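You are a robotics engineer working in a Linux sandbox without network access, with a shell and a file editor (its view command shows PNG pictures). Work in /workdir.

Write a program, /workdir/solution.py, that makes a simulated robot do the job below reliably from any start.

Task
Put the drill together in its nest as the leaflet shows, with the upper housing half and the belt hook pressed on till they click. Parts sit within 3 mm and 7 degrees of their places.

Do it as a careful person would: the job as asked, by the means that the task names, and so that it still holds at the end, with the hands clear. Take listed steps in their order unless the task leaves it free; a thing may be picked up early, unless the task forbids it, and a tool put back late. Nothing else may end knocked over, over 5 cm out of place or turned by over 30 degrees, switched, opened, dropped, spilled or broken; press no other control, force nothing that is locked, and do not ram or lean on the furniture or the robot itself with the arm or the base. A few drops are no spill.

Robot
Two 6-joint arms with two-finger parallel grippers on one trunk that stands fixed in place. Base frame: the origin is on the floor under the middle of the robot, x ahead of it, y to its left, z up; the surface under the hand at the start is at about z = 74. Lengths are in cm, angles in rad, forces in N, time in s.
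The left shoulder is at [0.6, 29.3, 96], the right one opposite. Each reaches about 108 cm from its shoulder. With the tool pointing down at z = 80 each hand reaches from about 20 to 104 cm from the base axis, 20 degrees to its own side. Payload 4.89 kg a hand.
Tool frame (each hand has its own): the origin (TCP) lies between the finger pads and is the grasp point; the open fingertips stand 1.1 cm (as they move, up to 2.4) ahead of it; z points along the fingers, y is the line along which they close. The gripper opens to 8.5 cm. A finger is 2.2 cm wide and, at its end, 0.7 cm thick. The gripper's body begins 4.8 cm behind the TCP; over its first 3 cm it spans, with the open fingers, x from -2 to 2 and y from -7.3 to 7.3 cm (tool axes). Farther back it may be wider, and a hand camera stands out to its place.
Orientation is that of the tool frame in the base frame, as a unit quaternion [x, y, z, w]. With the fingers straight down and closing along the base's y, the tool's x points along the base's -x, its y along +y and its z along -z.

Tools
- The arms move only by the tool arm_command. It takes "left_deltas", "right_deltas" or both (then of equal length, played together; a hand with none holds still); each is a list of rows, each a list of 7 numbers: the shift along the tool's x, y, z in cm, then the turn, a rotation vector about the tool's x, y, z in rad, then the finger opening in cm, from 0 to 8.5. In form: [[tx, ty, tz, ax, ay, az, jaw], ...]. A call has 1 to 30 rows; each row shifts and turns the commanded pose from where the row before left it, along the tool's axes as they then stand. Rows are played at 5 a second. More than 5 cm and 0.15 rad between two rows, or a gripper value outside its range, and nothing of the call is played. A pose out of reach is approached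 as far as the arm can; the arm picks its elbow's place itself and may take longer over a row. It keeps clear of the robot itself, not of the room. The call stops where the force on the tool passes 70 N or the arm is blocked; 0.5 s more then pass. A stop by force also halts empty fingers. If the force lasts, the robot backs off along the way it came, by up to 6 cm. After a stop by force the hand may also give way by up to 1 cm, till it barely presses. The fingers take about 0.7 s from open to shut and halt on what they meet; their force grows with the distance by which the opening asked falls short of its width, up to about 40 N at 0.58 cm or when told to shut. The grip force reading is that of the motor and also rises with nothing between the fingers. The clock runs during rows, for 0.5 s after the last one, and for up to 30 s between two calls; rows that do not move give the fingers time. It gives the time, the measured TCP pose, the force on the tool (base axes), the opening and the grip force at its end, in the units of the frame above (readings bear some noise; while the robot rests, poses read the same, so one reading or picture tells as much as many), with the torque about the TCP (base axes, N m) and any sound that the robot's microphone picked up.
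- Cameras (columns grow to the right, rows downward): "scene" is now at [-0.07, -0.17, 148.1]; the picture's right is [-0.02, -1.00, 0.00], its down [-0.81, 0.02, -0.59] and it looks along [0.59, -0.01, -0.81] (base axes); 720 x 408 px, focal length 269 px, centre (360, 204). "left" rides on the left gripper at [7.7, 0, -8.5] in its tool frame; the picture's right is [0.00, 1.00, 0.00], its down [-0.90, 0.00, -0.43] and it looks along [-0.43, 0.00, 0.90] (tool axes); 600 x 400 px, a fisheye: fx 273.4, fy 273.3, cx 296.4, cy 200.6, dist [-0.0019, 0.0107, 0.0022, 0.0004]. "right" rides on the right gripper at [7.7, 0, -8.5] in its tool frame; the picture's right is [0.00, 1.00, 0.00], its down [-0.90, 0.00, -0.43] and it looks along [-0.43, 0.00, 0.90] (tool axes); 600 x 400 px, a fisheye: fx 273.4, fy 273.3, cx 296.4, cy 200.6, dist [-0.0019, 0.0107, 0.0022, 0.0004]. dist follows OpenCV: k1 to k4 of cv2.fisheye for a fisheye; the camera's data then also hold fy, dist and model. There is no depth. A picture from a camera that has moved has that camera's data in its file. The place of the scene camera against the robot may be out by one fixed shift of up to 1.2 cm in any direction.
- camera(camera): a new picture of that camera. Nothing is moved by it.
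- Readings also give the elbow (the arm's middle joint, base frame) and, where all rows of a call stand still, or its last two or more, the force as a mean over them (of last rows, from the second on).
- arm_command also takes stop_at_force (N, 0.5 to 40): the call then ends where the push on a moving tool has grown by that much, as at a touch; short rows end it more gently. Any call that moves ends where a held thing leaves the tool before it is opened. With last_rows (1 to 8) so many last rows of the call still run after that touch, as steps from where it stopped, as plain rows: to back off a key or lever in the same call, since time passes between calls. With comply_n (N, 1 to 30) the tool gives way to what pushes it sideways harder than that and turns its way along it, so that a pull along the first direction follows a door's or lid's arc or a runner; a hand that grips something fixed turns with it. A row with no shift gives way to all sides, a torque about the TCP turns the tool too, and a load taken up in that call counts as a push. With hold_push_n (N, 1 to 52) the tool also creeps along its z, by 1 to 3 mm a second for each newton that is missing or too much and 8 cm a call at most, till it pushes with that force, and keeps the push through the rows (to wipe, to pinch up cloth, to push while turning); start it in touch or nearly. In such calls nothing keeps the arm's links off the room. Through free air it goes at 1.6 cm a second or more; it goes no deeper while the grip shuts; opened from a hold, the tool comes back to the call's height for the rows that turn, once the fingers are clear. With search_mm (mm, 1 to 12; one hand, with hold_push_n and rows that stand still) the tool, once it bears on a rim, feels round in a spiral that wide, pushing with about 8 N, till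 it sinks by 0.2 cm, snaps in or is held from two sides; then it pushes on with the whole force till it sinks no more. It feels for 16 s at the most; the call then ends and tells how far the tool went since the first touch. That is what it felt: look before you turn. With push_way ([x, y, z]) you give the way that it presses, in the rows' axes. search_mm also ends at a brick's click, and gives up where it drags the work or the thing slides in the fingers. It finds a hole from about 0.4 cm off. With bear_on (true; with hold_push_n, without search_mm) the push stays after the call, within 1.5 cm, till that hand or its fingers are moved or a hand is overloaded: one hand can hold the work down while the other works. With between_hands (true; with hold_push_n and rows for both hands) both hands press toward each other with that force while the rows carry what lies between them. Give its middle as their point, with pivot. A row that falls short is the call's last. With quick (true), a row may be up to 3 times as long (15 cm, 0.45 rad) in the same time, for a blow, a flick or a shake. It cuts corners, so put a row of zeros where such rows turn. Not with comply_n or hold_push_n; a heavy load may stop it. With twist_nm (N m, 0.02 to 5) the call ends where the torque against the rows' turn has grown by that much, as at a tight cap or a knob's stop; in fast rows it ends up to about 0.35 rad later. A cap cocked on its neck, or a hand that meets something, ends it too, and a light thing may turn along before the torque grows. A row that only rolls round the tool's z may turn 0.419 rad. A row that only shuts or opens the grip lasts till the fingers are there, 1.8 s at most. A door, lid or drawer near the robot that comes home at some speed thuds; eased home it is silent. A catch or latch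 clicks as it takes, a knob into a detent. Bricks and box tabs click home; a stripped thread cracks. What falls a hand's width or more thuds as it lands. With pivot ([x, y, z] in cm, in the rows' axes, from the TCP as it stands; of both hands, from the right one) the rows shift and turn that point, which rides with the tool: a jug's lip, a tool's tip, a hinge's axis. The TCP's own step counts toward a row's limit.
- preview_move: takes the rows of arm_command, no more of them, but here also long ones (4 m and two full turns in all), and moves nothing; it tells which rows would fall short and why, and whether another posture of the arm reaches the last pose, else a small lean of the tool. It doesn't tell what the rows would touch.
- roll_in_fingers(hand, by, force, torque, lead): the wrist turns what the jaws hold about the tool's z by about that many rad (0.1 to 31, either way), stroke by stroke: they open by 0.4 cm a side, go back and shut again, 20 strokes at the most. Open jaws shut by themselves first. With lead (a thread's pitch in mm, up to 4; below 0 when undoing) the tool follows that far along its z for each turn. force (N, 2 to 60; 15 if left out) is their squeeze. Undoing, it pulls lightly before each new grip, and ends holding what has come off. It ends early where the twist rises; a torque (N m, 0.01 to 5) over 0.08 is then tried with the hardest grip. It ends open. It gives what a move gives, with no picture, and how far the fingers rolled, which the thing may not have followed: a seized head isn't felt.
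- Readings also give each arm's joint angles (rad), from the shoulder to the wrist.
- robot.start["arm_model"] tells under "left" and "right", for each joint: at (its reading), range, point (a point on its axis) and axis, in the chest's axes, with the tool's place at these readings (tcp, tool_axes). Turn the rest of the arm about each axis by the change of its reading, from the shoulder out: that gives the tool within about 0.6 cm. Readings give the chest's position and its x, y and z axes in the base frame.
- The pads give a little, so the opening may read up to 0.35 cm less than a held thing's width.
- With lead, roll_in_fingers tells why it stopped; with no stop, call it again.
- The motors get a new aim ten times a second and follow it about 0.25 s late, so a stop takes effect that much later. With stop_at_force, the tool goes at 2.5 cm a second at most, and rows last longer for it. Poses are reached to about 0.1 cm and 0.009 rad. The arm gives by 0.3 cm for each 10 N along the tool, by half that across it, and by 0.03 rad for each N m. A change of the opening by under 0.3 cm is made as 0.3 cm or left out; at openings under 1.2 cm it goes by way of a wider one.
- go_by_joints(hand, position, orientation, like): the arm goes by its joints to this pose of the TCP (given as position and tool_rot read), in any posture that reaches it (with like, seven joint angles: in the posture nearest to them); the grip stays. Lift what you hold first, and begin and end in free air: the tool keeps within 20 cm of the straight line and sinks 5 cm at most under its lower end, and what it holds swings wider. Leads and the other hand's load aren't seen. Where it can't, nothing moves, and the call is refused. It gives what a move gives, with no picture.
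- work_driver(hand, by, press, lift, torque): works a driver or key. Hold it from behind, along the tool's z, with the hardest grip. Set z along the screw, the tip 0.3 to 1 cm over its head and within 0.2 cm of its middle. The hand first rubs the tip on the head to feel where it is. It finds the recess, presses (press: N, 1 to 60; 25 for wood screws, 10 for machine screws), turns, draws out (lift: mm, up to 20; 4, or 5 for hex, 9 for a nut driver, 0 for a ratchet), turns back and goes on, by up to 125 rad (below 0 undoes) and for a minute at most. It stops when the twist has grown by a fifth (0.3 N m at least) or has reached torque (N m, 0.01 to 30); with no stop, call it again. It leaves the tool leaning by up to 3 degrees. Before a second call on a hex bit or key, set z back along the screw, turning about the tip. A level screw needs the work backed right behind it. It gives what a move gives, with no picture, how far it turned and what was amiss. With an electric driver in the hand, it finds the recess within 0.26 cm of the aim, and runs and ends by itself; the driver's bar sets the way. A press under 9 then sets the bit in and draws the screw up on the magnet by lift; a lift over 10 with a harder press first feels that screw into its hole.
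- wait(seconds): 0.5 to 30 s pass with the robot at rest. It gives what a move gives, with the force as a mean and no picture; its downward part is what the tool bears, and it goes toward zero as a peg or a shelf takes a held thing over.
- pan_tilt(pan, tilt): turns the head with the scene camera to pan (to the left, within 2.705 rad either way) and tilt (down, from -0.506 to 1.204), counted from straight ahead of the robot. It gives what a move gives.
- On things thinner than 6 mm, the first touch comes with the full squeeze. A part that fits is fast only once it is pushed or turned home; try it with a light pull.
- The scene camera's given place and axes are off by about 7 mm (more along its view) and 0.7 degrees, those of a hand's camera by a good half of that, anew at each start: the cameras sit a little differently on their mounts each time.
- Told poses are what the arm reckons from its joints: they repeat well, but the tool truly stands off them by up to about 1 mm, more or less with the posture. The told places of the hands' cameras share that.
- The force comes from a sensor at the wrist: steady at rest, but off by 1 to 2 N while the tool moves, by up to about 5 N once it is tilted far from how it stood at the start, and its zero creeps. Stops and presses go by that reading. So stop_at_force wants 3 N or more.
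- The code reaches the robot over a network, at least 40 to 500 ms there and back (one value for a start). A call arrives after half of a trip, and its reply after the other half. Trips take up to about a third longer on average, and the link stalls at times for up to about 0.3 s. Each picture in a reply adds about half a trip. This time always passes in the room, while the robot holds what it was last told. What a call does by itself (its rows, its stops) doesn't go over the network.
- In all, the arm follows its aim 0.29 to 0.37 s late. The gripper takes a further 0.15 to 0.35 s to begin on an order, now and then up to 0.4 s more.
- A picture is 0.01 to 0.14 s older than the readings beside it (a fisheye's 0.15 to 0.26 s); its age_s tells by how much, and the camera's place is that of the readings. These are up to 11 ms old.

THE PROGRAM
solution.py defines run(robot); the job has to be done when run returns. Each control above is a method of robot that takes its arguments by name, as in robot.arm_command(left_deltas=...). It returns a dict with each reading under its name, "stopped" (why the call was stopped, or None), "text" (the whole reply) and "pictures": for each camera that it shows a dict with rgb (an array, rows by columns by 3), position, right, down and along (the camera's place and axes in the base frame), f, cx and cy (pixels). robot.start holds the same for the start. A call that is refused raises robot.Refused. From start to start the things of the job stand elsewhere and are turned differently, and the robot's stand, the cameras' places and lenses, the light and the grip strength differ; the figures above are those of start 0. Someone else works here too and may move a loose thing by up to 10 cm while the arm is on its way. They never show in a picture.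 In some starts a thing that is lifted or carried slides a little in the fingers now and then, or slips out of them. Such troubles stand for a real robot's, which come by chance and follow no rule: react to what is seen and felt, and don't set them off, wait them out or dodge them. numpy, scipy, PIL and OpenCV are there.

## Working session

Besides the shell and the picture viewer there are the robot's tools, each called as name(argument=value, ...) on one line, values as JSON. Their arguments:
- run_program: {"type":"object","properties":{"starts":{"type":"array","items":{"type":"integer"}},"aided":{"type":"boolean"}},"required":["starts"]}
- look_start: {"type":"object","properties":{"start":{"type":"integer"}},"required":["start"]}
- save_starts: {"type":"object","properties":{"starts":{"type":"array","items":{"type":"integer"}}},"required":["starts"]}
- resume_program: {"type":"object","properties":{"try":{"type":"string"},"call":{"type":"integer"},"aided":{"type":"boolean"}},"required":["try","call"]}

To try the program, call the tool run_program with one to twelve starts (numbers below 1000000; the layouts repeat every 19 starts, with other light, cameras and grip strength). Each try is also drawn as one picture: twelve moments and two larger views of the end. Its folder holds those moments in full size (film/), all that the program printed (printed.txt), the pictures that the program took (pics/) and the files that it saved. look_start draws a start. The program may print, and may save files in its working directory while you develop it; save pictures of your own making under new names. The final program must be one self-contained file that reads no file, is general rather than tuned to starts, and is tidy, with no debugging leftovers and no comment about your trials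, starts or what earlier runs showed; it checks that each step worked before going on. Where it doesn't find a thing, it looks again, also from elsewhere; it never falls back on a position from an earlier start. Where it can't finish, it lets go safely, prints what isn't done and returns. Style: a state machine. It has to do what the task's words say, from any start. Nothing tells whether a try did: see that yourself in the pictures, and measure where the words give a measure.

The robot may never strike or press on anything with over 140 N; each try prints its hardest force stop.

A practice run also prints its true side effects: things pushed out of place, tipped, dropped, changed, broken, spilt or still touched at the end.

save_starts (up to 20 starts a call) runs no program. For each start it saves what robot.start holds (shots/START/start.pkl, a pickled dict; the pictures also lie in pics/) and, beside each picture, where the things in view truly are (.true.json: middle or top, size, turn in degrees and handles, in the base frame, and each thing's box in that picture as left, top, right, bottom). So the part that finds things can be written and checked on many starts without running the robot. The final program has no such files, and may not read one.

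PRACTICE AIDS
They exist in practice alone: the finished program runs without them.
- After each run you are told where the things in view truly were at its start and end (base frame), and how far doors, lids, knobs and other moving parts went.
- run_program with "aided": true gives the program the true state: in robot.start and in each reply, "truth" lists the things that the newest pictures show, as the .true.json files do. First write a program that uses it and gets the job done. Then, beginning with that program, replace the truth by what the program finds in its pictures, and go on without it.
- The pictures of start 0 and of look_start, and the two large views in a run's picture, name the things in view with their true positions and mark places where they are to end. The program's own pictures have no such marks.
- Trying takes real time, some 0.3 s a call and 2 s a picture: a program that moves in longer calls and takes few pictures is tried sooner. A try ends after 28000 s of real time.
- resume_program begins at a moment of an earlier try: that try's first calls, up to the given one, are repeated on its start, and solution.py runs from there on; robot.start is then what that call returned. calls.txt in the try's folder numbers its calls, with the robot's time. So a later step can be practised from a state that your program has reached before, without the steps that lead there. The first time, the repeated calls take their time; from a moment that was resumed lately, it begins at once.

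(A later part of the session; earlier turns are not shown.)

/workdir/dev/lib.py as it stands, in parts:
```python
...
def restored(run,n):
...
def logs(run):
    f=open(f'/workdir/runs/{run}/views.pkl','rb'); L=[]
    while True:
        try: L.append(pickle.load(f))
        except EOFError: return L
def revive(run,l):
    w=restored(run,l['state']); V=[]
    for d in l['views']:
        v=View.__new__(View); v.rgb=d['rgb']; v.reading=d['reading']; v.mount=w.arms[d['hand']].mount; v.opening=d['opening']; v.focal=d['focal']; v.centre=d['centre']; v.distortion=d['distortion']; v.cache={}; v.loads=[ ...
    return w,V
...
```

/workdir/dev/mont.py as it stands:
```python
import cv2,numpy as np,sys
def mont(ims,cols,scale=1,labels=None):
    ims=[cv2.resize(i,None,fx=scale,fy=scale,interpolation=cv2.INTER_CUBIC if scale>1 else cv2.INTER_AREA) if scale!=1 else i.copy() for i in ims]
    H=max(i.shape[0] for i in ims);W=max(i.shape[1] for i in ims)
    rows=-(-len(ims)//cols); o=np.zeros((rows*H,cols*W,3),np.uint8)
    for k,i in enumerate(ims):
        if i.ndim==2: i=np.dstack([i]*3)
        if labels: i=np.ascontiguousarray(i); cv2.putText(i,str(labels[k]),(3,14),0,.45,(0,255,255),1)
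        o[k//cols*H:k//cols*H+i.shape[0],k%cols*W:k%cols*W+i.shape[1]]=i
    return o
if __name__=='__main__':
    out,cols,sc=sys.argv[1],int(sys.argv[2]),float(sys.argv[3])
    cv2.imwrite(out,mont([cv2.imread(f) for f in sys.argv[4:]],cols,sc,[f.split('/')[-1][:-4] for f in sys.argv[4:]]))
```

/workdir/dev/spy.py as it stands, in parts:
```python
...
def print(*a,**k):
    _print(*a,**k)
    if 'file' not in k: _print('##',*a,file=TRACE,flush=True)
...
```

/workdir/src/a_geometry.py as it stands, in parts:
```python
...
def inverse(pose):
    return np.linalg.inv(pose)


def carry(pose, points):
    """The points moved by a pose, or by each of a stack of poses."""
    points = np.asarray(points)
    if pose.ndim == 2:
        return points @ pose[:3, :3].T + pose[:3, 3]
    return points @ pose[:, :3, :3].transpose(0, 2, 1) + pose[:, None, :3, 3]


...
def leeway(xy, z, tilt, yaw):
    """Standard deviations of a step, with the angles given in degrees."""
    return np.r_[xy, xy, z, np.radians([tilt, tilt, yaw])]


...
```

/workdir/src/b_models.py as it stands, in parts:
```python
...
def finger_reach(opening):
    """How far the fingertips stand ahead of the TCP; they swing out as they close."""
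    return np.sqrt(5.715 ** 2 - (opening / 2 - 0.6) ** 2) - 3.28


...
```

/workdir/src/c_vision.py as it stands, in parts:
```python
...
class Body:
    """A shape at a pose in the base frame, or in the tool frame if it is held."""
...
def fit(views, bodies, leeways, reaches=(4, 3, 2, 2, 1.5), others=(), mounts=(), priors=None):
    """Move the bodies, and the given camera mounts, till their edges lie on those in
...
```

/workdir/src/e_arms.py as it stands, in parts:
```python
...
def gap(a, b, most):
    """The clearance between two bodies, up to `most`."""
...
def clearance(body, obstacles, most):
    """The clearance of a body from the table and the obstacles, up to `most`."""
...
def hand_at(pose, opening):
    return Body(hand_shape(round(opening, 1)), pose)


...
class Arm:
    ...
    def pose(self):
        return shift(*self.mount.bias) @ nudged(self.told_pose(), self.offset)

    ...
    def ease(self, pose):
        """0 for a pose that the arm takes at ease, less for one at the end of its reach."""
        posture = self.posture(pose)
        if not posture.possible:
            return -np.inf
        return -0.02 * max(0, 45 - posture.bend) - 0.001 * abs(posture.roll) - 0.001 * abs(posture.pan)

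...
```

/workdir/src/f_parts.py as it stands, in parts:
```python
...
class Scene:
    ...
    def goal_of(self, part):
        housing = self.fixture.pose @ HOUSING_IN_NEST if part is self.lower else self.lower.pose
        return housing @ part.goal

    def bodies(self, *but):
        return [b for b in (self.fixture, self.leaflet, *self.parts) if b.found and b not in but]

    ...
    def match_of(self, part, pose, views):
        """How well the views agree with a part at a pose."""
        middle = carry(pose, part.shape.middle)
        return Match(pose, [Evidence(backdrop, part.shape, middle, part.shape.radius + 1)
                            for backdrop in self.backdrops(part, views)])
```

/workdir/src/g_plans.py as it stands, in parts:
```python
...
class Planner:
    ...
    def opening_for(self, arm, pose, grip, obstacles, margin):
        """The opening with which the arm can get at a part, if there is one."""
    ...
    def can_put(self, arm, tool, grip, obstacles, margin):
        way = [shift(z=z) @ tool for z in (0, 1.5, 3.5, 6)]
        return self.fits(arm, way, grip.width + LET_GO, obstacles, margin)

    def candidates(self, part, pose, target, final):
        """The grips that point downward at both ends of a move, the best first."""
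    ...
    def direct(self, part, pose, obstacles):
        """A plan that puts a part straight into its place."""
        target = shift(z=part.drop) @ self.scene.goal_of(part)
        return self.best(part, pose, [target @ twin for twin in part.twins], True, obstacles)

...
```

```bash
cd /workdir; grep -n "gear" runs/023_start36/trace.txt | cut -c1-200; ls runs/023_start36 | head -80 | tr '\n' ' '; grep -i -A12 "side eff" runs/023_start36/printed.txt | head -30
```

```text
5: 18 survey gear quality=0.99 merits=[5.5] | e-t[ 0.04  0.06 -0.05] t90
95:230 choose gear
96:234 measure gear quality=0.90 share=1.00 | e-t[ 0.    0.11 -0.05] t90
97:236 relook gear distance=0.18 angle=0.58 quality=0.95 share=1.00 | e-t[ 0.14  0.01 -0.05] t90
98:242 grasp gear miss=[ 0.04  0.03 -0.03] width=2.42 want=2.35 force=24.70
101:248 choose gear
102:257 measure gear quality=1.08 share=1.00 | e-t[ 0.04 -0.01  0.03] t50
103:257 choose gear
104:261 measure gear quality=1.05 share=1.00 | e-t[0.04 0.01 0.03] t50
105:263 relook gear distance=0.02 angle=0.47 quality=1.15 share=1.00 | e-t[0.03 0.02 0.03] t50
106:270 grasp gear miss=[-0.02 -0.02  0.05] width=2.42 want=2.35 force=23.60
107:274 in hand gear slip=[-0.05  0.  ] moved=[-0.03 -0.   -0.04] turned=0.00 quality=0.68 | e-t[0.05 0.   0.1 ] t4
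108:276 entry gear miss=[-0.04 -0.02 -0.02]
109:277 touch gear left=0.22 stopped=True force=[-1.   1.1 -0.1]
110:281 choose gear
111:286 measure gear quality=1.00 share=1.00 | e-t[0.15 0.05 0.03] t130
112:289 relook gear distance=0.05 angle=0.25 quality=1.01 share=1.00 | e-t[0.16 0.1  0.03] t130
113:294 grasp gear miss=[-0.03 -0.01 -0.01] width=2.42 want=2.35 force=24.90
114:298 in hand gear slip=[0.45 0.  ] moved=[-0.32 -0.    0.32] turned=0.00 quality=0.71 | e-t[-0.01  0.01 -0.03] t177
115:302 entry gear miss=[-0.01  0.05 -0.05]
116:303 touch gear left=-0.37 stopped=False force=[0.4 1.5 3.1]
117:307 choose gear
118:312 measure gear quality=1.02 share=1.00 | e-t[0.05 0.08 0.03] t50
119:315 relook gear distance=0.04 angle=0.14 quality=1.07 share=1.00 | e-t[0.01 0.1  0.03] t50
120:319 grasp gear miss=[ 0.02  0.04 -0.04] width=2.46 want=2.35 force=25.30
121:323 in hand gear slip=[-0.05  0.  ] moved=[-0.03  0.   -0.04] turned=0.00 quality=0.63 | e-t[0.1  0.06 0.01] t5
122:325 entry gear miss=[ 0.02  0.04 -0.01]
123:326 touch gear left=0.23 stopped=True force=[-1.6  0.6 -0.1]
124:330 choose gear
125:335 measure gear quality=1.04 share=1.00 | e-t[0.18 0.02 0.03] t130
126:338 relook gear distance=0.04 angle=0.07 quality=1.01 share=1.00 | e-t[0.21 0.04 0.03] t130
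127:343 grasp gear miss=[-0.01 -0.01  0.05] width=2.42 want=2.35 force=25.50
128:347 in hand gear slip=[0.1 0. ] moved=[-0.06  0.    0.08] turned=0.00 quality=0.65 | e-t[-0.05  0.02 -0.1 ] t177
129:348 entry gear miss=[-0.02  0.03 -0.  ]
130:349 touch gear left=-0.12 stopped=True force=[0.3 1.2 3.9]
131:353 choose gear
132:## Not done: gear selector, reversing bar, upper housing half, belt hook.
calls.txt film film.png pics printed.txt solution.py state_105.pkl state_127.pkl state_136.pkl state_152.pkl state_162.pkl state_169.pkl state_174.pkl state_18.pkl state_191.pkl state_201.pkl state_221.pkl state_230.pkl state_248.pkl state_257.pkl state_276.pkl state_281.pkl state_302.pkl state_307.pkl state_325.pkl state_330.pkl state_348.pkl state_353.pkl state_40.pkl state_49.pkl state_69.pkl state_78.pkl state_96.pkl trace.txt views.pkl 
```

```bash
cd /workdir; export OMP_NUM_THREADS=1 OPENBLAS_NUM_THREADS=1; cat > dev/t20.py <<'EOF'
from lib import *
import time
w=restored('023_start36',int(sys.argv[1])); S=w.scene; P=w.planner; p=S.parts[6]; ob=S.bodies(p)
print(p.pose, 'lower',S.lower.pose)
l=lambda t:round(np.degrees(np.arccos(-t[2,2].clip(-1,1))))
for tw in p.twins:
    T=S.goal_of(p)@tw
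    C=P.candidates(p,p.pose,T,True); print(len(C))
    for wv,g in C[:14]:
        a,b=p.pose@g.pose,T@g.pose
        print('  ',round(wv,2),round(g.worth,2),g.width,l(a),l(b),'ease',[round(arm.ease(a),2) for arm in w.arms],[round(arm.ease(b),2) for arm in w.arms],'open',[P.opening_for(arm,p.pose,g,ob,.15) for arm in w.arms],'put',[P.can_put(arm,b,g,ob,.07) for arm in w.arms], 'clr',round(clearance(hand_at(b,g.width+.7),ob,1),2), 'tooldir',b[:3,2].round(2), 'x',b[:3,0].round(2))
t=time.time(); pl=P.direct(p,p.pose,ob); print(pl,time.time()-t)
EOF
python dev/t20.py 257; python dev/t20.py 353
```

```text
[[-0.093  0.59  -0.802 47.839]
 [ 0.996  0.054 -0.076 -1.114]
 [-0.001 -0.806 -0.592 74.529]
 [ 0.     0.     0.     1.   ]] lower [[-0.005  1.     0.    65.093]
 [-1.    -0.005 -0.     8.791]
 [-0.    -0.     1.    78.795]
 [ 0.     0.     0.     1.   ]]
0
80
   -1.93 -1.29 2.35 54 0 ease [np.float64(-0.04), np.float64(-0.04)] [np.float64(-0.03), np.float64(-0.05)] open [None, None] put [False, False] clr -0.13 tooldir [-0.  0. -1.] x [-1.  0.  0.]
   -1.93 -1.29 2.35 54 0 ease [np.float64(-0.19), -inf] [np.float64(-0.18), np.float64(-0.18)] open [None, None] put [False, False] clr -0.13 tooldir [-0.  0. -1.] x [ 1. -0. -0.]
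   -1.94 -1.29 2.35 54 0 ease [np.float64(-0.19), -inf] [np.float64(-0.18), np.float64(-0.18)] open [None, None] put [False, False] clr -0.01 tooldir [-0.  0. -1.] x [ 1. -0. -0.]
   -1.94 -1.29 2.35 54 0 ease [np.float64(-0.04), np.float64(-0.04)] [np.float64(-0.03), np.float64(-0.05)] open [None, None] put [False, False] clr -0.01 tooldir [-0.  0. -1.] x [-1.  0.  0.]
   -2.13 -1.49 2.35 54 0 ease [np.float64(-0.19), -inf] [np.float64(-0.18), np.float64(-0.18)] open [None, None] put [False, False] clr -0.13 tooldir [-0.  0. -1.] x [ 1. -0. -0.]
   -2.13 -1.49 2.35 54 0 ease [np.float64(-0.19), -inf] [np.float64(-0.18), np.float64(-0.18)] open [None, None] put [False, False] clr -0.12 tooldir [-0.  0. -1.] x [ 1. -0. -0.]
   -2.13 -1.49 2.35 54 0 ease [np.float64(-0.04), np.float64(-0.04)] [np.float64(-0.03), np.float64(-0.05)] open [None, None] put [False, False] clr -0.12 tooldir [-0.  0. -1.] x [-1.  0.  0.]
   -2.13 -1.49 2.35 54 0 ease [np.float64(-0.04), np.float64(-0.04)] [np.float64(-0.03), np.float64(-0.05)] open [None, None] put [False, False] clr -0.13 tooldir [-0.  0. -1.] x [-1.  0.  0.]
   -2.14 -1.49 2.35 54 0 ease [np.float64(-0.04), np.float64(-0.04)] [np.float64(-0.03), np.float64(-0.05)] open [None, None] put [False, False] clr -0.01 tooldir [-0.  0. -1.] x [-1.  0.  0.]
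   -2.14 -1.49 2.35 54 0 ease [np.float64(-0.04), np.float64(-0.04)] [np.float64(-0.03), np.float64(-0.05)] open [None, None] put [False, False] clr -0.01 tooldir [-0.  0. -1.] x [-1.  0.  0.]
   -2.14 -1.49 2.35 54 0 ease [np.float64(-0.19), -inf] [np.float64(-0.18), np.float64(-0.18)] open [None, None] put [False, False] clr -0.01 tooldir [-0.  0. -1.] x [ 1. -0. -0.]
   -2.14 -1.49 2.35 54 0 ease [np.float64(-0.19), -inf] [np.float64(-0.18), np.float64(-0.18)] open [None, None] put [False, False] clr -0.01 tooldir [-0.  0. -1.] x [ 1. -0. -0.]
   -2.23 -1.59 2.35 54 0 ease [np.float64(-0.04), np.float64(-0.04)] [np.float64(-0.03), np.float64(-0.05)] open [None, None] put [False, False] clr -0.44 tooldir [-0.  0. -1.] x [-1.  0.  0.]
   -2.23 -1.59 2.35 54 0 ease [np.float64(-0.19), -inf] [np.float64(-0.18), np.float64(-0.18)] open [None, None] put [False, False] clr -0.44 tooldir [-0.  0. -1.] x [ 1. -0. -0.]
None 1.1562976837158203
[[-0.001 -1.     0.002 47.571]
 [-1.     0.001  0.    -0.925]
 [-0.    -0.002 -1.    74.851]
 [ 0.     0.     0.     1.   ]] lower [[-0.005  1.     0.    65.093]
 [-1.    -0.005 -0.     8.791]
 [-0.    -0.     1.    78.795]
 [ 0.     0.     0.     1.   ]]
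0
140
   -1.29 -1.29 2.35 0 0 ease [np.float64(-0.18), np.float64(-0.18)] [np.float64(-0.03), np.float64(-0.05)] open [np.float64(3.95), np.float64(3.95)] put [False, False] clr -0.13 tooldir [-0.  0. -1.] x [-1.  0.  0.]
   -1.29 -1.29 2.35 0 0 ease [np.float64(-0.07), np.float64(-0.06)] [np.float64(-0.18), np.float64(-0.18)] open [np.float64(3.95), np.float64(3.95)] put [False, False] clr -0.13 tooldir [-0.  0. -1.] x [ 1. -0. -0.]
   -1.3 -1.29 2.35 0 0 ease [np.float64(-0.07), np.float64(-0.06)] [np.float64(-0.18), np.float64(-0.18)] open [np.float64(3.95), np.float64(3.95)] put [False, False] clr -0.01 tooldir [-0.  0. -1.] x [ 1. -0. -0.]
   -1.3 -1.29 2.35 0 0 ease [np.float64(-0.18), np.float64(-0.18)] [np.float64(-0.03), np.float64(-0.05)] open [np.float64(3.95), np.float64(3.95)] put [False, False] clr -0.01 tooldir [-0.  0. -1.] x [-1.  0.  0.]
   -1.49 -1.49 2.35 0 0 ease [np.float64(-0.07), np.float64(-0.06)] [np.float64(-0.18), np.float64(-0.18)] open [np.float64(3.95), np.float64(3.95)] put [False, False] clr -0.13 tooldir [-0.  0. -1.] x [ 1. -0. -0.]
   -1.49 -1.49 2.35 0 0 ease [np.float64(-0.07), np.float64(-0.06)] [np.float64(-0.18), np.float64(-0.18)] open [np.float64(3.95), np.float64(3.95)] put [False, False] clr -0.12 tooldir [-0.  0. -1.] x [ 1. -0. -0.]
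   -1.49 -1.49 2.35 0 0 ease [np.float64(-0.18), np.float64(-0.18)] [np.float64(-0.03), np.float64(-0.05)] open [np.float64(3.95), np.float64(3.95)] put [False, False] clr -0.13 tooldir [-0.  0. -1.] x [-1.  0.  0.]
   -1.49 -1.49 2.35 0 0 ease [np.float64(-0.18), np.float64(-0.18)] [np.float64(-0.03), np.float64(-0.05)] open [np.float64(3.95), np.float64(3.95)] put [False, False] clr -0.12 tooldir [-0.  0. -1.] x [-1.  0.  0.]
   -1.5 -1.49 2.35 0 0 ease [np.float64(-0.18), np.float64(-0.18)] [np.float64(-0.03), np.float64(-0.05)] open [np.float64(3.95), np.float64(3.95)] put [False, False] clr -0.01 tooldir [-0.  0. -1.] x [-1.  0.  0.]
   -1.5 -1.49 2.35 0 0 ease [np.float64(-0.18), np.float64(-0.18)] [np.float64(-0.03), np.float64(-0.05)] open [np.float64(3.95), np.float64(3.95)] put [False, False] clr -0.01 tooldir [-0.  0. -1.] x [-1.  0.  0.]
   -1.5 -1.49 2.35 0 0 ease [np.float64(-0.07), np.float64(-0.06)] [np.float64(-0.18), np.float64(-0.18)] open [np.float64(3.95), np.float64(3.95)] put [False, False] clr -0.01 tooldir [-0.  0. -1.] x [ 1. -0. -0.]
   -1.5 -1.49 2.35 0 0 ease [np.float64(-0.07), np.float64(-0.06)] [np.float64(-0.18), np.float64(-0.18)] open [np.float64(3.95), np.float64(3.95)] put [False, False] clr -0.01 tooldir [-0.  0. -1.] x [ 1. -0. -0.]
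   -1.59 -1.59 2.35 0 0 ease [np.float64(-0.18), np.float64(-0.18)] [np.float64(-0.03), np.float64(-0.05)] open [np.float64(3.95), np.float64(3.95)] put [False, False] clr -0.44 tooldir [-0.  0. -1.] x [-1.  0.  0.]
   -1.59 -1.59 2.35 0 0 ease [np.float64(-0.07), np.float64(-0.06)] [np.float64(-0.18), np.float64(-0.18)] open [np.float64(3.95), np.float64(3.95)] put [False, False] clr -0.44 tooldir [-0.  0. -1.] x [ 1. -0. -0.]
<lib.Plan object at 0x7fb260be4050> 0.6831414699554443
```

```bash
cd /workdir; export OMP_NUM_THREADS=1 OPENBLAS_NUM_THREADS=1; cat > dev/t20.py <<'EOF'
from lib import *
import time
w=restored('023_start36',int(sys.argv[1])); S=w.scene; P=w.planner; p=S.parts[6]; ob=S.bodies(p)
l=lambda t:round(np.degrees(np.arccos(-t[2,2].clip(-1,1))))
for tw in p.twins:
    T=S.goal_of(p)@tw
    C=P.candidates(p,p.pose,T,True); print(len(C))
    for wv,g in C:
        a,b=p.pose@g.pose,T@g.pose
        if b[0,0]>0: continue
        loc=inverse(S.goal_of(p))@b; tip=carry(loc,(0,0,finger_reach(g.width)))
        print('  ',round(wv,2),round(g.worth,2),l(a),l(b),'tip',tip.round(2),'dir',loc[:3,2].round(2),'pick',round(clearance(hand_at(a,g.width),ob,1),2), 'put',round(clearance(hand_at(b,g.width+.7),ob,1),2),[ (o.name[:5],round(gap(hand_at(b,g.width+.7),o,1),2)) for o in ob if gap(hand_at(b,g.width+.7),o,1)<.3])
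EOF
python dev/t20.py 257
```

```text
0
80
   -1.93 -1.29 54 0 tip [ 0.   -0.22  0.17] dir [ 0.  0. -1.] pick -0.07 put -0.13 [('nest', np.float64(-0.13)), ('lower', np.float64(0.22)), ('drive', np.float64(-0.44))]
   -1.94 -1.29 54 0 tip [ 0.   -0.22  0.29] dir [ 0.  0. -1.] pick -0.0 put -0.01 [('nest', np.float64(-0.01)), ('drive', np.float64(-0.44))]
   -2.13 -1.49 54 0 tip [ 0.   -0.62  0.17] dir [ 0.  0. -1.] pick -0.67 put -0.12 [('nest', np.float64(-0.12)), ('lower', np.float64(0.22)), ('drive', np.float64(-0.44))]
   -2.13 -1.49 54 0 tip [0.   0.17 0.17] dir [ 0.  0. -1.] pick -0.4 put -0.13 [('nest', np.float64(-0.13)), ('lower', np.float64(0.22)), ('drive', np.float64(-0.15))]
   -2.14 -1.49 54 0 tip [0.   0.18 0.29] dir [ 0.  0. -1.] pick -0.33 put -0.01 [('nest', np.float64(-0.01)), ('drive', np.float64(-0.15))]
   -2.14 -1.49 54 0 tip [ 0.   -0.62  0.29] dir [ 0.  0. -1.] pick -0.63 put -0.01 [('nest', np.float64(-0.01)), ('drive', np.float64(-0.44))]
   -2.23 -1.59 54 0 tip [ 0.   -0.22  0.41] dir [ 0.  0. -1.] pick -0.66 put -0.44 [('nest', np.float64(0.11)), ('drive', np.float64(-0.44))]
   -2.28 -1.64 54 0 tip [ 0.   -0.93  0.17] dir [ 0.  0. -1.] pick -0.5 put -0.44 [('nest', np.float64(0.13)), ('lower', np.float64(0.22)), ('drive', np.float64(-0.44))]
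   -2.29 -1.64 54 0 tip [ 0.   -0.92  0.29] dir [ 0.  0. -1.] pick -0.5 put -0.44 [('nest', np.float64(0.2)), ('drive', np.float64(-0.44))]
   -2.43 -1.79 54 0 tip [0.   0.18 0.41] dir [ 0.  0. -1.] pick -0.25 put -0.12 [('nest', np.float64(0.11)), ('drive', np.float64(-0.12))]
   -2.43 -1.79 54 0 tip [ 0.   -0.62  0.41] dir [ 0.  0. -1.] pick -0.58 put -0.44 [('nest', np.float64(0.11)), ('drive', np.float64(-0.44))]
   -2.58 -1.94 54 0 tip [ 0.   -0.92  0.41] dir [ 0.  0. -1.] pick -0.5 put -0.44 [('nest', np.float64(0.24)), ('drive', np.float64(-0.44))]
   -2.64 -2.0 54 0 tip [ 0.   -0.22  0.53] dir [ 0.  0. -1.] pick -0.61 put -0.44 [('nest', np.float64(0.23)), ('drive', np.float64(-0.44))]
   -2.75 -2.11 54 0 tip [ 0.   -1.22  0.17] dir [ 0.  0. -1.] pick -0.2 put -0.49 [('lower', np.float64(0.22)), ('drive', np.float64(-0.49))]
   -2.76 -2.11 54 0 tip [ 0.   -1.22  0.29] dir [ 0.  0. -1.] pick -0.2 put -0.44 [('drive', np.float64(-0.44))]
   -2.83 -1.62 39 15 tip [0.   0.4  0.37] dir [ 0.    0.26 -0.97] pick -0.26 put 0.04 [('nest', np.float64(0.07)), ('lower', np.float64(0.18)), ('drive', np.float64(0.04))]
   -2.84 -2.2 54 0 tip [ 0.   -0.62  0.53] dir [ 0.  0. -1.] pick -0.55 put -0.44 [('nest', np.float64(0.23)), ('drive', np.float64(-0.44))]
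   -2.84 -2.2 54 0 tip [0.   0.18 0.53] dir [ 0.  0. -1.] pick -0.18 put -0.09 [('nest', np.float64(0.23)), ('drive', np.float64(-0.09))]
   -2.88 -1.67 39 15 tip [0.   0.08 0.41] dir [ 0.    0.26 -0.97] pick 0.02 put -0.26 [('nest', np.float64(0.18)), ('lower', np.float64(0.3)), ('drive', np.float64(-0.26))]
   -2.97 -1.75 39 15 tip [ 0.   -0.34  0.42] dir [ 0.    0.26 -0.97] pick 0.37 put -0.44 [('drive', np.float64(-0.44))]
   -2.99 -2.35 54 0 tip [ 0.   -0.92  0.53] dir [ 0.  0. -1.] pick -0.45 put -0.44 [('nest', np.float64(0.24)), ('drive', np.float64(-0.44))]
   -3.03 -1.82 39 15 tip [0.   0.37 0.49] dir [ 0.    0.26 -0.97] pick -0.17 put 0.04 [('nest', np.float64(0.18)), ('lower', np.float64(0.3)), ('drive', np.float64(0.04))]
   -3.05 -2.41 54 0 tip [ 0.   -1.22  0.41] dir [ 0.  0. -1.] pick -0.2 put -0.44 [('drive', np.float64(-0.44))]
   -3.17 -1.95 39 15 tip [0.   0.05 0.53] dir [ 0.    0.26 -0.97] pick 0.12 put -0.26 [('nest', np.float64(0.29)), ('drive', np.float64(-0.26))]
   -3.21 -2.0 39 15 tip [0.   0.66 0.57] dir [ 0.    0.26 -0.97] pick -0.35 put 0.19 [('nest', np.float64(0.19)), ('lower', np.float64(0.3))]
   -3.31 -2.1 39 15 tip [ 0.   -0.37  0.54] dir [ 0.    0.26 -0.97] pick 0.46 put -0.44 [('drive', np.float64(-0.44))]
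   -3.32 -2.1 39 15 tip [0.   0.34 0.61] dir [ 0.    0.26 -0.97] pick -0.07 put 0.04 [('nest', np.float64(0.3)), ('drive', np.float64(0.04))]
   -3.46 -2.82 54 0 tip [ 0.   -1.22  0.53] dir [ 0.  0. -1.] pick -0.2 put -0.44 [('drive', np.float64(-0.44))]
   -3.47 -2.25 39 15 tip [0.   0.63 0.68] dir [ 0.    0.26 -0.97] pick -0.26 put 0.3 []
   -3.51 -1.72 24 30 tip [0.   0.56 0.65] dir [ 0.    0.5  -0.87] pick 0.02 put 0.05 [('nest', np.float64(0.21)), ('lower', np.float64(0.1)), ('drive', np.float64(0.05))]
   -3.51 -2.3 39 15 tip [0.   0.02 0.64] dir [ 0.    0.26 -0.97] pick 0.21 put -0.26 [('drive', np.float64(-0.26))]
   -3.51 -2.3 39 15 tip [ 0.   -0.76  0.44] dir [ 0.    0.26 -0.97] pick 0.71 put -0.44 [('drive', np.float64(-0.44))]
   -3.66 -2.45 39 15 tip [0.   0.31 0.72] dir [ 0.    0.26 -0.97] pick 0.02 put 0.04 [('drive', np.float64(0.04))]
   -3.75 -1.97 24 30 tip [0.   0.5  0.75] dir [ 0.    0.5  -0.87] pick 0.13 put 0.05 [('lower', np.float64(0.21)), ('drive', np.float64(0.05))]
   -3.81 -2.6 39 15 tip [0.  0.6 0.8] dir [ 0.    0.26 -0.97] pick -0.17 put 0.34 []
   -3.92 -2.14 24 30 tip [0.   0.18 0.71] dir [ 0.    0.5  -0.87] pick 0.36 put -0.25 [('drive', np.float64(-0.25))]
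   -4.07 -2.29 24 30 tip [0.   0.44 0.86] dir [ 0.    0.5  -0.87] pick 0.24 put 0.05 [('drive', np.float64(0.05))]
   -4.24 -2.46 24 30 tip [ 0.   -0.14  0.66] dir [ 0.    0.5  -0.87] pick 0.59 put -0.44 [('drive', np.float64(-0.44))]
   -4.39 -2.61 24 30 tip [0.   0.12 0.81] dir [ 0.    0.5  -0.87] pick 0.47 put -0.25 [('drive', np.float64(-0.25))]
   -4.54 -2.76 24 30 tip [0.   0.38 0.96] dir [ 0.    0.5  -0.87] pick 0.35 put 0.05 [('drive', np.float64(0.05))]
```

```bash
cd /workdir; ls runs/023_start36/film; tail -12 runs/023_start36/calls.txt | cut -c1-220; cat runs/023_start36/printed.txt | tail
```

```text
00_0s.png
01_29s.png
02_89s.png
03_127s.png
04_170s.png
05_216s.png
06_274s.png
07_344s.png
08_447s.png
09_627s.png
10_779s.png
11_923s.png
343 897.4 s arm_command
344 899.1 s arm_command
345 901.1 s arm_command
346 904.3 s arm_command
347 904.6 s camera
348 907.5 s arm_command
349 909.6 s arm_command
350 911.8 s arm_command
351 913.6 s arm_command
352 915.6 s arm_command
353 918.1 s arm_command
354 922.7 s arm_command
lower housing half: in place
drive unit: in place
speed trigger: in place
motor controller: in place
PUT_IN: the terminal block does not go in
terminal block: in place
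lamp module: in place
SET_ASIDE: the right arm did not arrive: stopped in row 26 (right hand): the held thing left the tool; the commanded pose is now the measured one
Not done: gear selector, reversing bar, upper housing half, belt hook.
```

View /workdir/runs/023_start36/film.png

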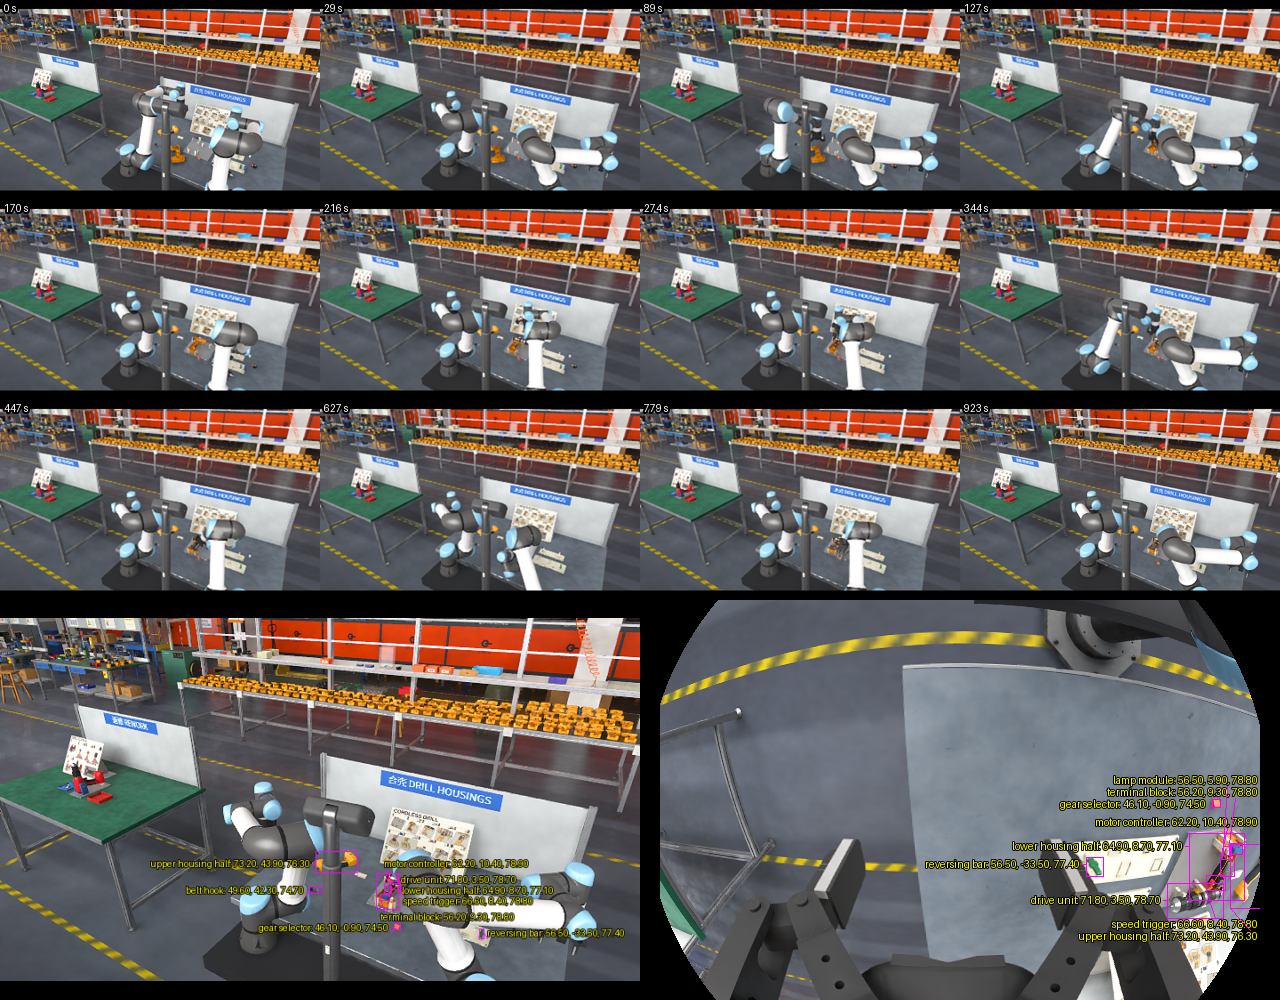

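```bash
cd /workdir; export OMP_NUM_THREADS=1 OPENBLAS_NUM_THREADS=1; cat > dev/t21.py <<'EOF'
from lib import *
for run in sys.argv[1:]:
    for l in logs(run):
        if l['tag']!='seat': continue
        w,V=revive(run,l); S=w.scene; s=f"{run[4:]} {l['n']} {l['name'][:6]}: "
        me=next(p for p in S.parts if p.name==l['name'])
        if me in (S.upper,S.hook): continue
        for p in S.inner:
            g=S.goal_of(p); b=Body(p.shape,g)
            fit(V,[b],[leeway(0.15,0.1,2,2)],(4,3,2,2,1.5),S.bodies(p))
            m=S.match_of(p,b.pose,V)
            there=p.seated or p is me
            s+=f"{p.name.split()[-1][:4]}{'+' if there else '-'}{m.quality:.2f}/{m.share:.1f} "
        print(s,flush=True)
EOF
(python dev/t21.py 023_start21 020_start30 > v/o1.txt &  python dev/t21.py 023_start36 019_start19 022_start30 021_start30 > v/o2.txt; wait); cat v/o1.txt v/o2.txt
```

```text
start21 70 lower : unit--0.45/0.9 trig--0.40/1.0 cont--0.32/1.0 bloc--0.24/0.9 modu--0.33/0.9 sele--0.19/1.0 bar--0.33/0.8 
start21 98 drive : unit+0.57/1.0 trig--0.45/1.0 cont--0.41/1.0 bloc--0.41/0.9 modu--0.40/0.9 sele--0.19/0.9 bar--0.32/0.9 
start21 126 speed : unit+0.50/0.7 trig+0.70/1.0 cont--0.45/1.0 bloc--0.30/0.7 modu--0.39/0.6 sele--0.21/0.9 bar--0.30/0.7 
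start21 153 motor : unit+0.55/0.7 trig+0.51/1.0 cont+0.63/1.0 bloc--0.39/0.9 modu--0.31/1.0 sele--0.32/0.6 bar--0.35/0.4 
start21 206 termin: unit+0.57/0.6 trig+0.43/0.9 cont+0.64/0.9 bloc+0.75/0.9 modu--0.31/0.9 sele--0.28/0.6 bar--0.43/0.5 
start21 258 lamp m: unit+0.51/0.5 trig+0.33/0.5 cont+0.61/1.0 bloc+0.82/0.9 modu+0.57/0.9 sele--0.29/0.2 bar--0.34/0.2 
start21 286 gear s: unit+0.53/1.0 trig+0.66/1.0 cont+0.49/0.9 bloc+0.32/0.4 modu+0.15/0.4 sele+0.46/0.8 bar--0.33/0.8 
start36 49 lower : unit--0.48/0.9 trig--0.42/1.0 cont--0.48/1.0 bloc--0.41/0.9 modu--0.39/1.0 sele--0.28/0.9 bar--0.40/0.8 
start36 78 drive : unit+0.56/1.0 trig--0.46/1.0 cont--0.38/0.7 bloc--0.44/0.9 modu--0.39/0.9 sele--0.17/1.0 bar--0.27/0.9 
start36 105 speed : unit+0.46/0.9 trig+0.66/1.0 cont--0.49/1.0 bloc--0.45/0.9 modu--0.42/1.0 sele--0.22/0.1 bar--0.37/0.8 
start36 136 motor : unit+0.51/0.7 trig+0.70/1.0 cont+0.71/1.0 bloc--0.20/0.9 modu--0.35/0.9 sele--0.09/0.3 bar--0.29/0.6 
start36 201 termin: unit+0.51/0.4 trig+0.54/0.2 cont+0.46/0.8 bloc+0.73/0.9 modu--0.35/1.0 sele-0.01/0.0 bar--0.04/0.0 
start36 230 lamp m: unit+0.44/0.4 trig+0.34/0.6 cont+0.56/1.0 bloc+0.77/0.9 modu+0.54/0.9 sele-0.00/0.0 bar--0.37/0.3 
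start19 71 lower : unit--0.41/1.0 trig--0.41/1.0 cont--0.31/1.0 bloc--0.24/0.9 modu--0.27/0.9 sele--0.24/0.9 bar--0.35/0.8 
start19 99 drive : unit+0.53/1.0 trig--0.44/1.0 cont--0.26/1.0 bloc--0.49/0.3 modu--0.32/0.4 sele--0.10/0.9 bar--0.41/0.8 
start19 129 speed : unit+0.49/0.9 trig+0.68/1.0 cont--0.48/1.0 bloc--0.44/0.9 modu--0.31/1.0 sele--0.26/0.4 bar--0.32/0.7 
start19 260 motor : unit+0.50/0.7 trig+0.50/1.0 cont+0.65/1.0 bloc--0.35/1.0 modu--0.29/1.0 sele--0.25/0.1 bar--0.34/0.4 
start19 291 termin: unit+0.31/0.5 trig+0.38/0.9 cont+0.64/1.0 bloc+0.84/0.9 modu--0.28/0.9 sele--0.15/0.0 bar--0.36/0.5 
start19 416 lamp m: unit+0.47/0.5 trig+0.50/0.9 cont+0.74/1.0 bloc+0.78/0.9 modu+0.32/0.9 sele-0.04/0.0 bar--0.40/0.4 
start19 466 lamp m: unit+0.49/0.5 trig+0.50/1.0 cont+0.70/1.0 bloc+0.71/0.9 modu+0.19/0.9 sele--0.13/0.0 bar--0.40/0.4 
start19 538 lamp m: unit+0.48/0.5 trig+0.50/0.9 cont+0.71/1.0 bloc+0.60/0.9 modu+0.19/0.9 sele-0.05/0.0 bar--0.41/0.4 
start19 593 lamp m: unit+0.46/0.5 trig+0.48/0.9 cont+0.69/1.0 bloc+0.81/0.9 modu+0.19/0.9 sele-0.04/0.0 bar--0.42/0.4 
start30 128 drive : unit+0.51/1.0 trig--0.45/1.0 cont--0.47/1.0 bloc--0.46/0.3 modu--0.29/0.4 sele--0.18/0.8 bar--0.45/0.7 
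start30 156 speed : unit+0.53/0.9 trig+0.68/1.0 cont--0.37/1.0 bloc--0.43/0.9 modu--0.43/1.0 sele--0.26/0.4 bar--0.44/0.7 
start30 181 motor : unit+0.45/0.6 trig+0.50/1.0 cont+0.66/1.0 bloc--0.34/1.0 modu--0.20/1.0 sele--0.26/0.1 bar--0.37/0.4 
start30 206 termin: unit+0.51/0.6 trig+0.55/0.9 cont+0.69/1.0 bloc+0.65/0.9 modu--0.50/0.9 sele--0.24/0.1 bar--0.43/0.4 
start30 234 lamp m: unit+0.59/0.5 trig+0.49/0.9 cont+0.51/0.9 bloc+0.68/0.9 modu+0.63/1.0 sele--0.32/0.2 bar--0.38/0.4 
start30 260 gear s: unit+0.55/0.9 trig+0.88/0.9 cont+0.33/0.5 bloc+0.19/0.3 modu+0.17/0.4 sele+0.60/0.9 bar--0.13/0.5 
start30 291 revers: unit+0.49/1.0 trig+0.72/1.0 cont+0.65/1.0 bloc+0.49/0.9 modu+0.26/0.8 sele+0.50/0.7 bar+0.53/0.8 
start30 92 lower : unit--0.45/0.9 trig--0.38/1.0 cont--0.31/1.0 bloc--0.18/0.9 modu--0.36/1.0 sele--0.17/0.9 bar--0.26/0.8 
start30 122 drive : unit+0.56/1.0 trig--0.45/1.0 cont--0.42/1.0 bloc--0.40/0.8 modu--0.44/0.9 sele--0.20/0.9 bar--0.38/0.8 Traceback (most recent call last):
  File "/workdir/dev/t21.py", line 3, in <module>
    for l in logs(run):
             ~~~~^^^^^
  File "/workdir/dev/lib.py", line 108, in logs
    f=open(f'/workdir/runs/{run}/views.pkl','rb'); L=[]
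FileNotFoundError: [Errno 2] No such file or directory: '/workdir/runs/020_start30/views.pkl'
```

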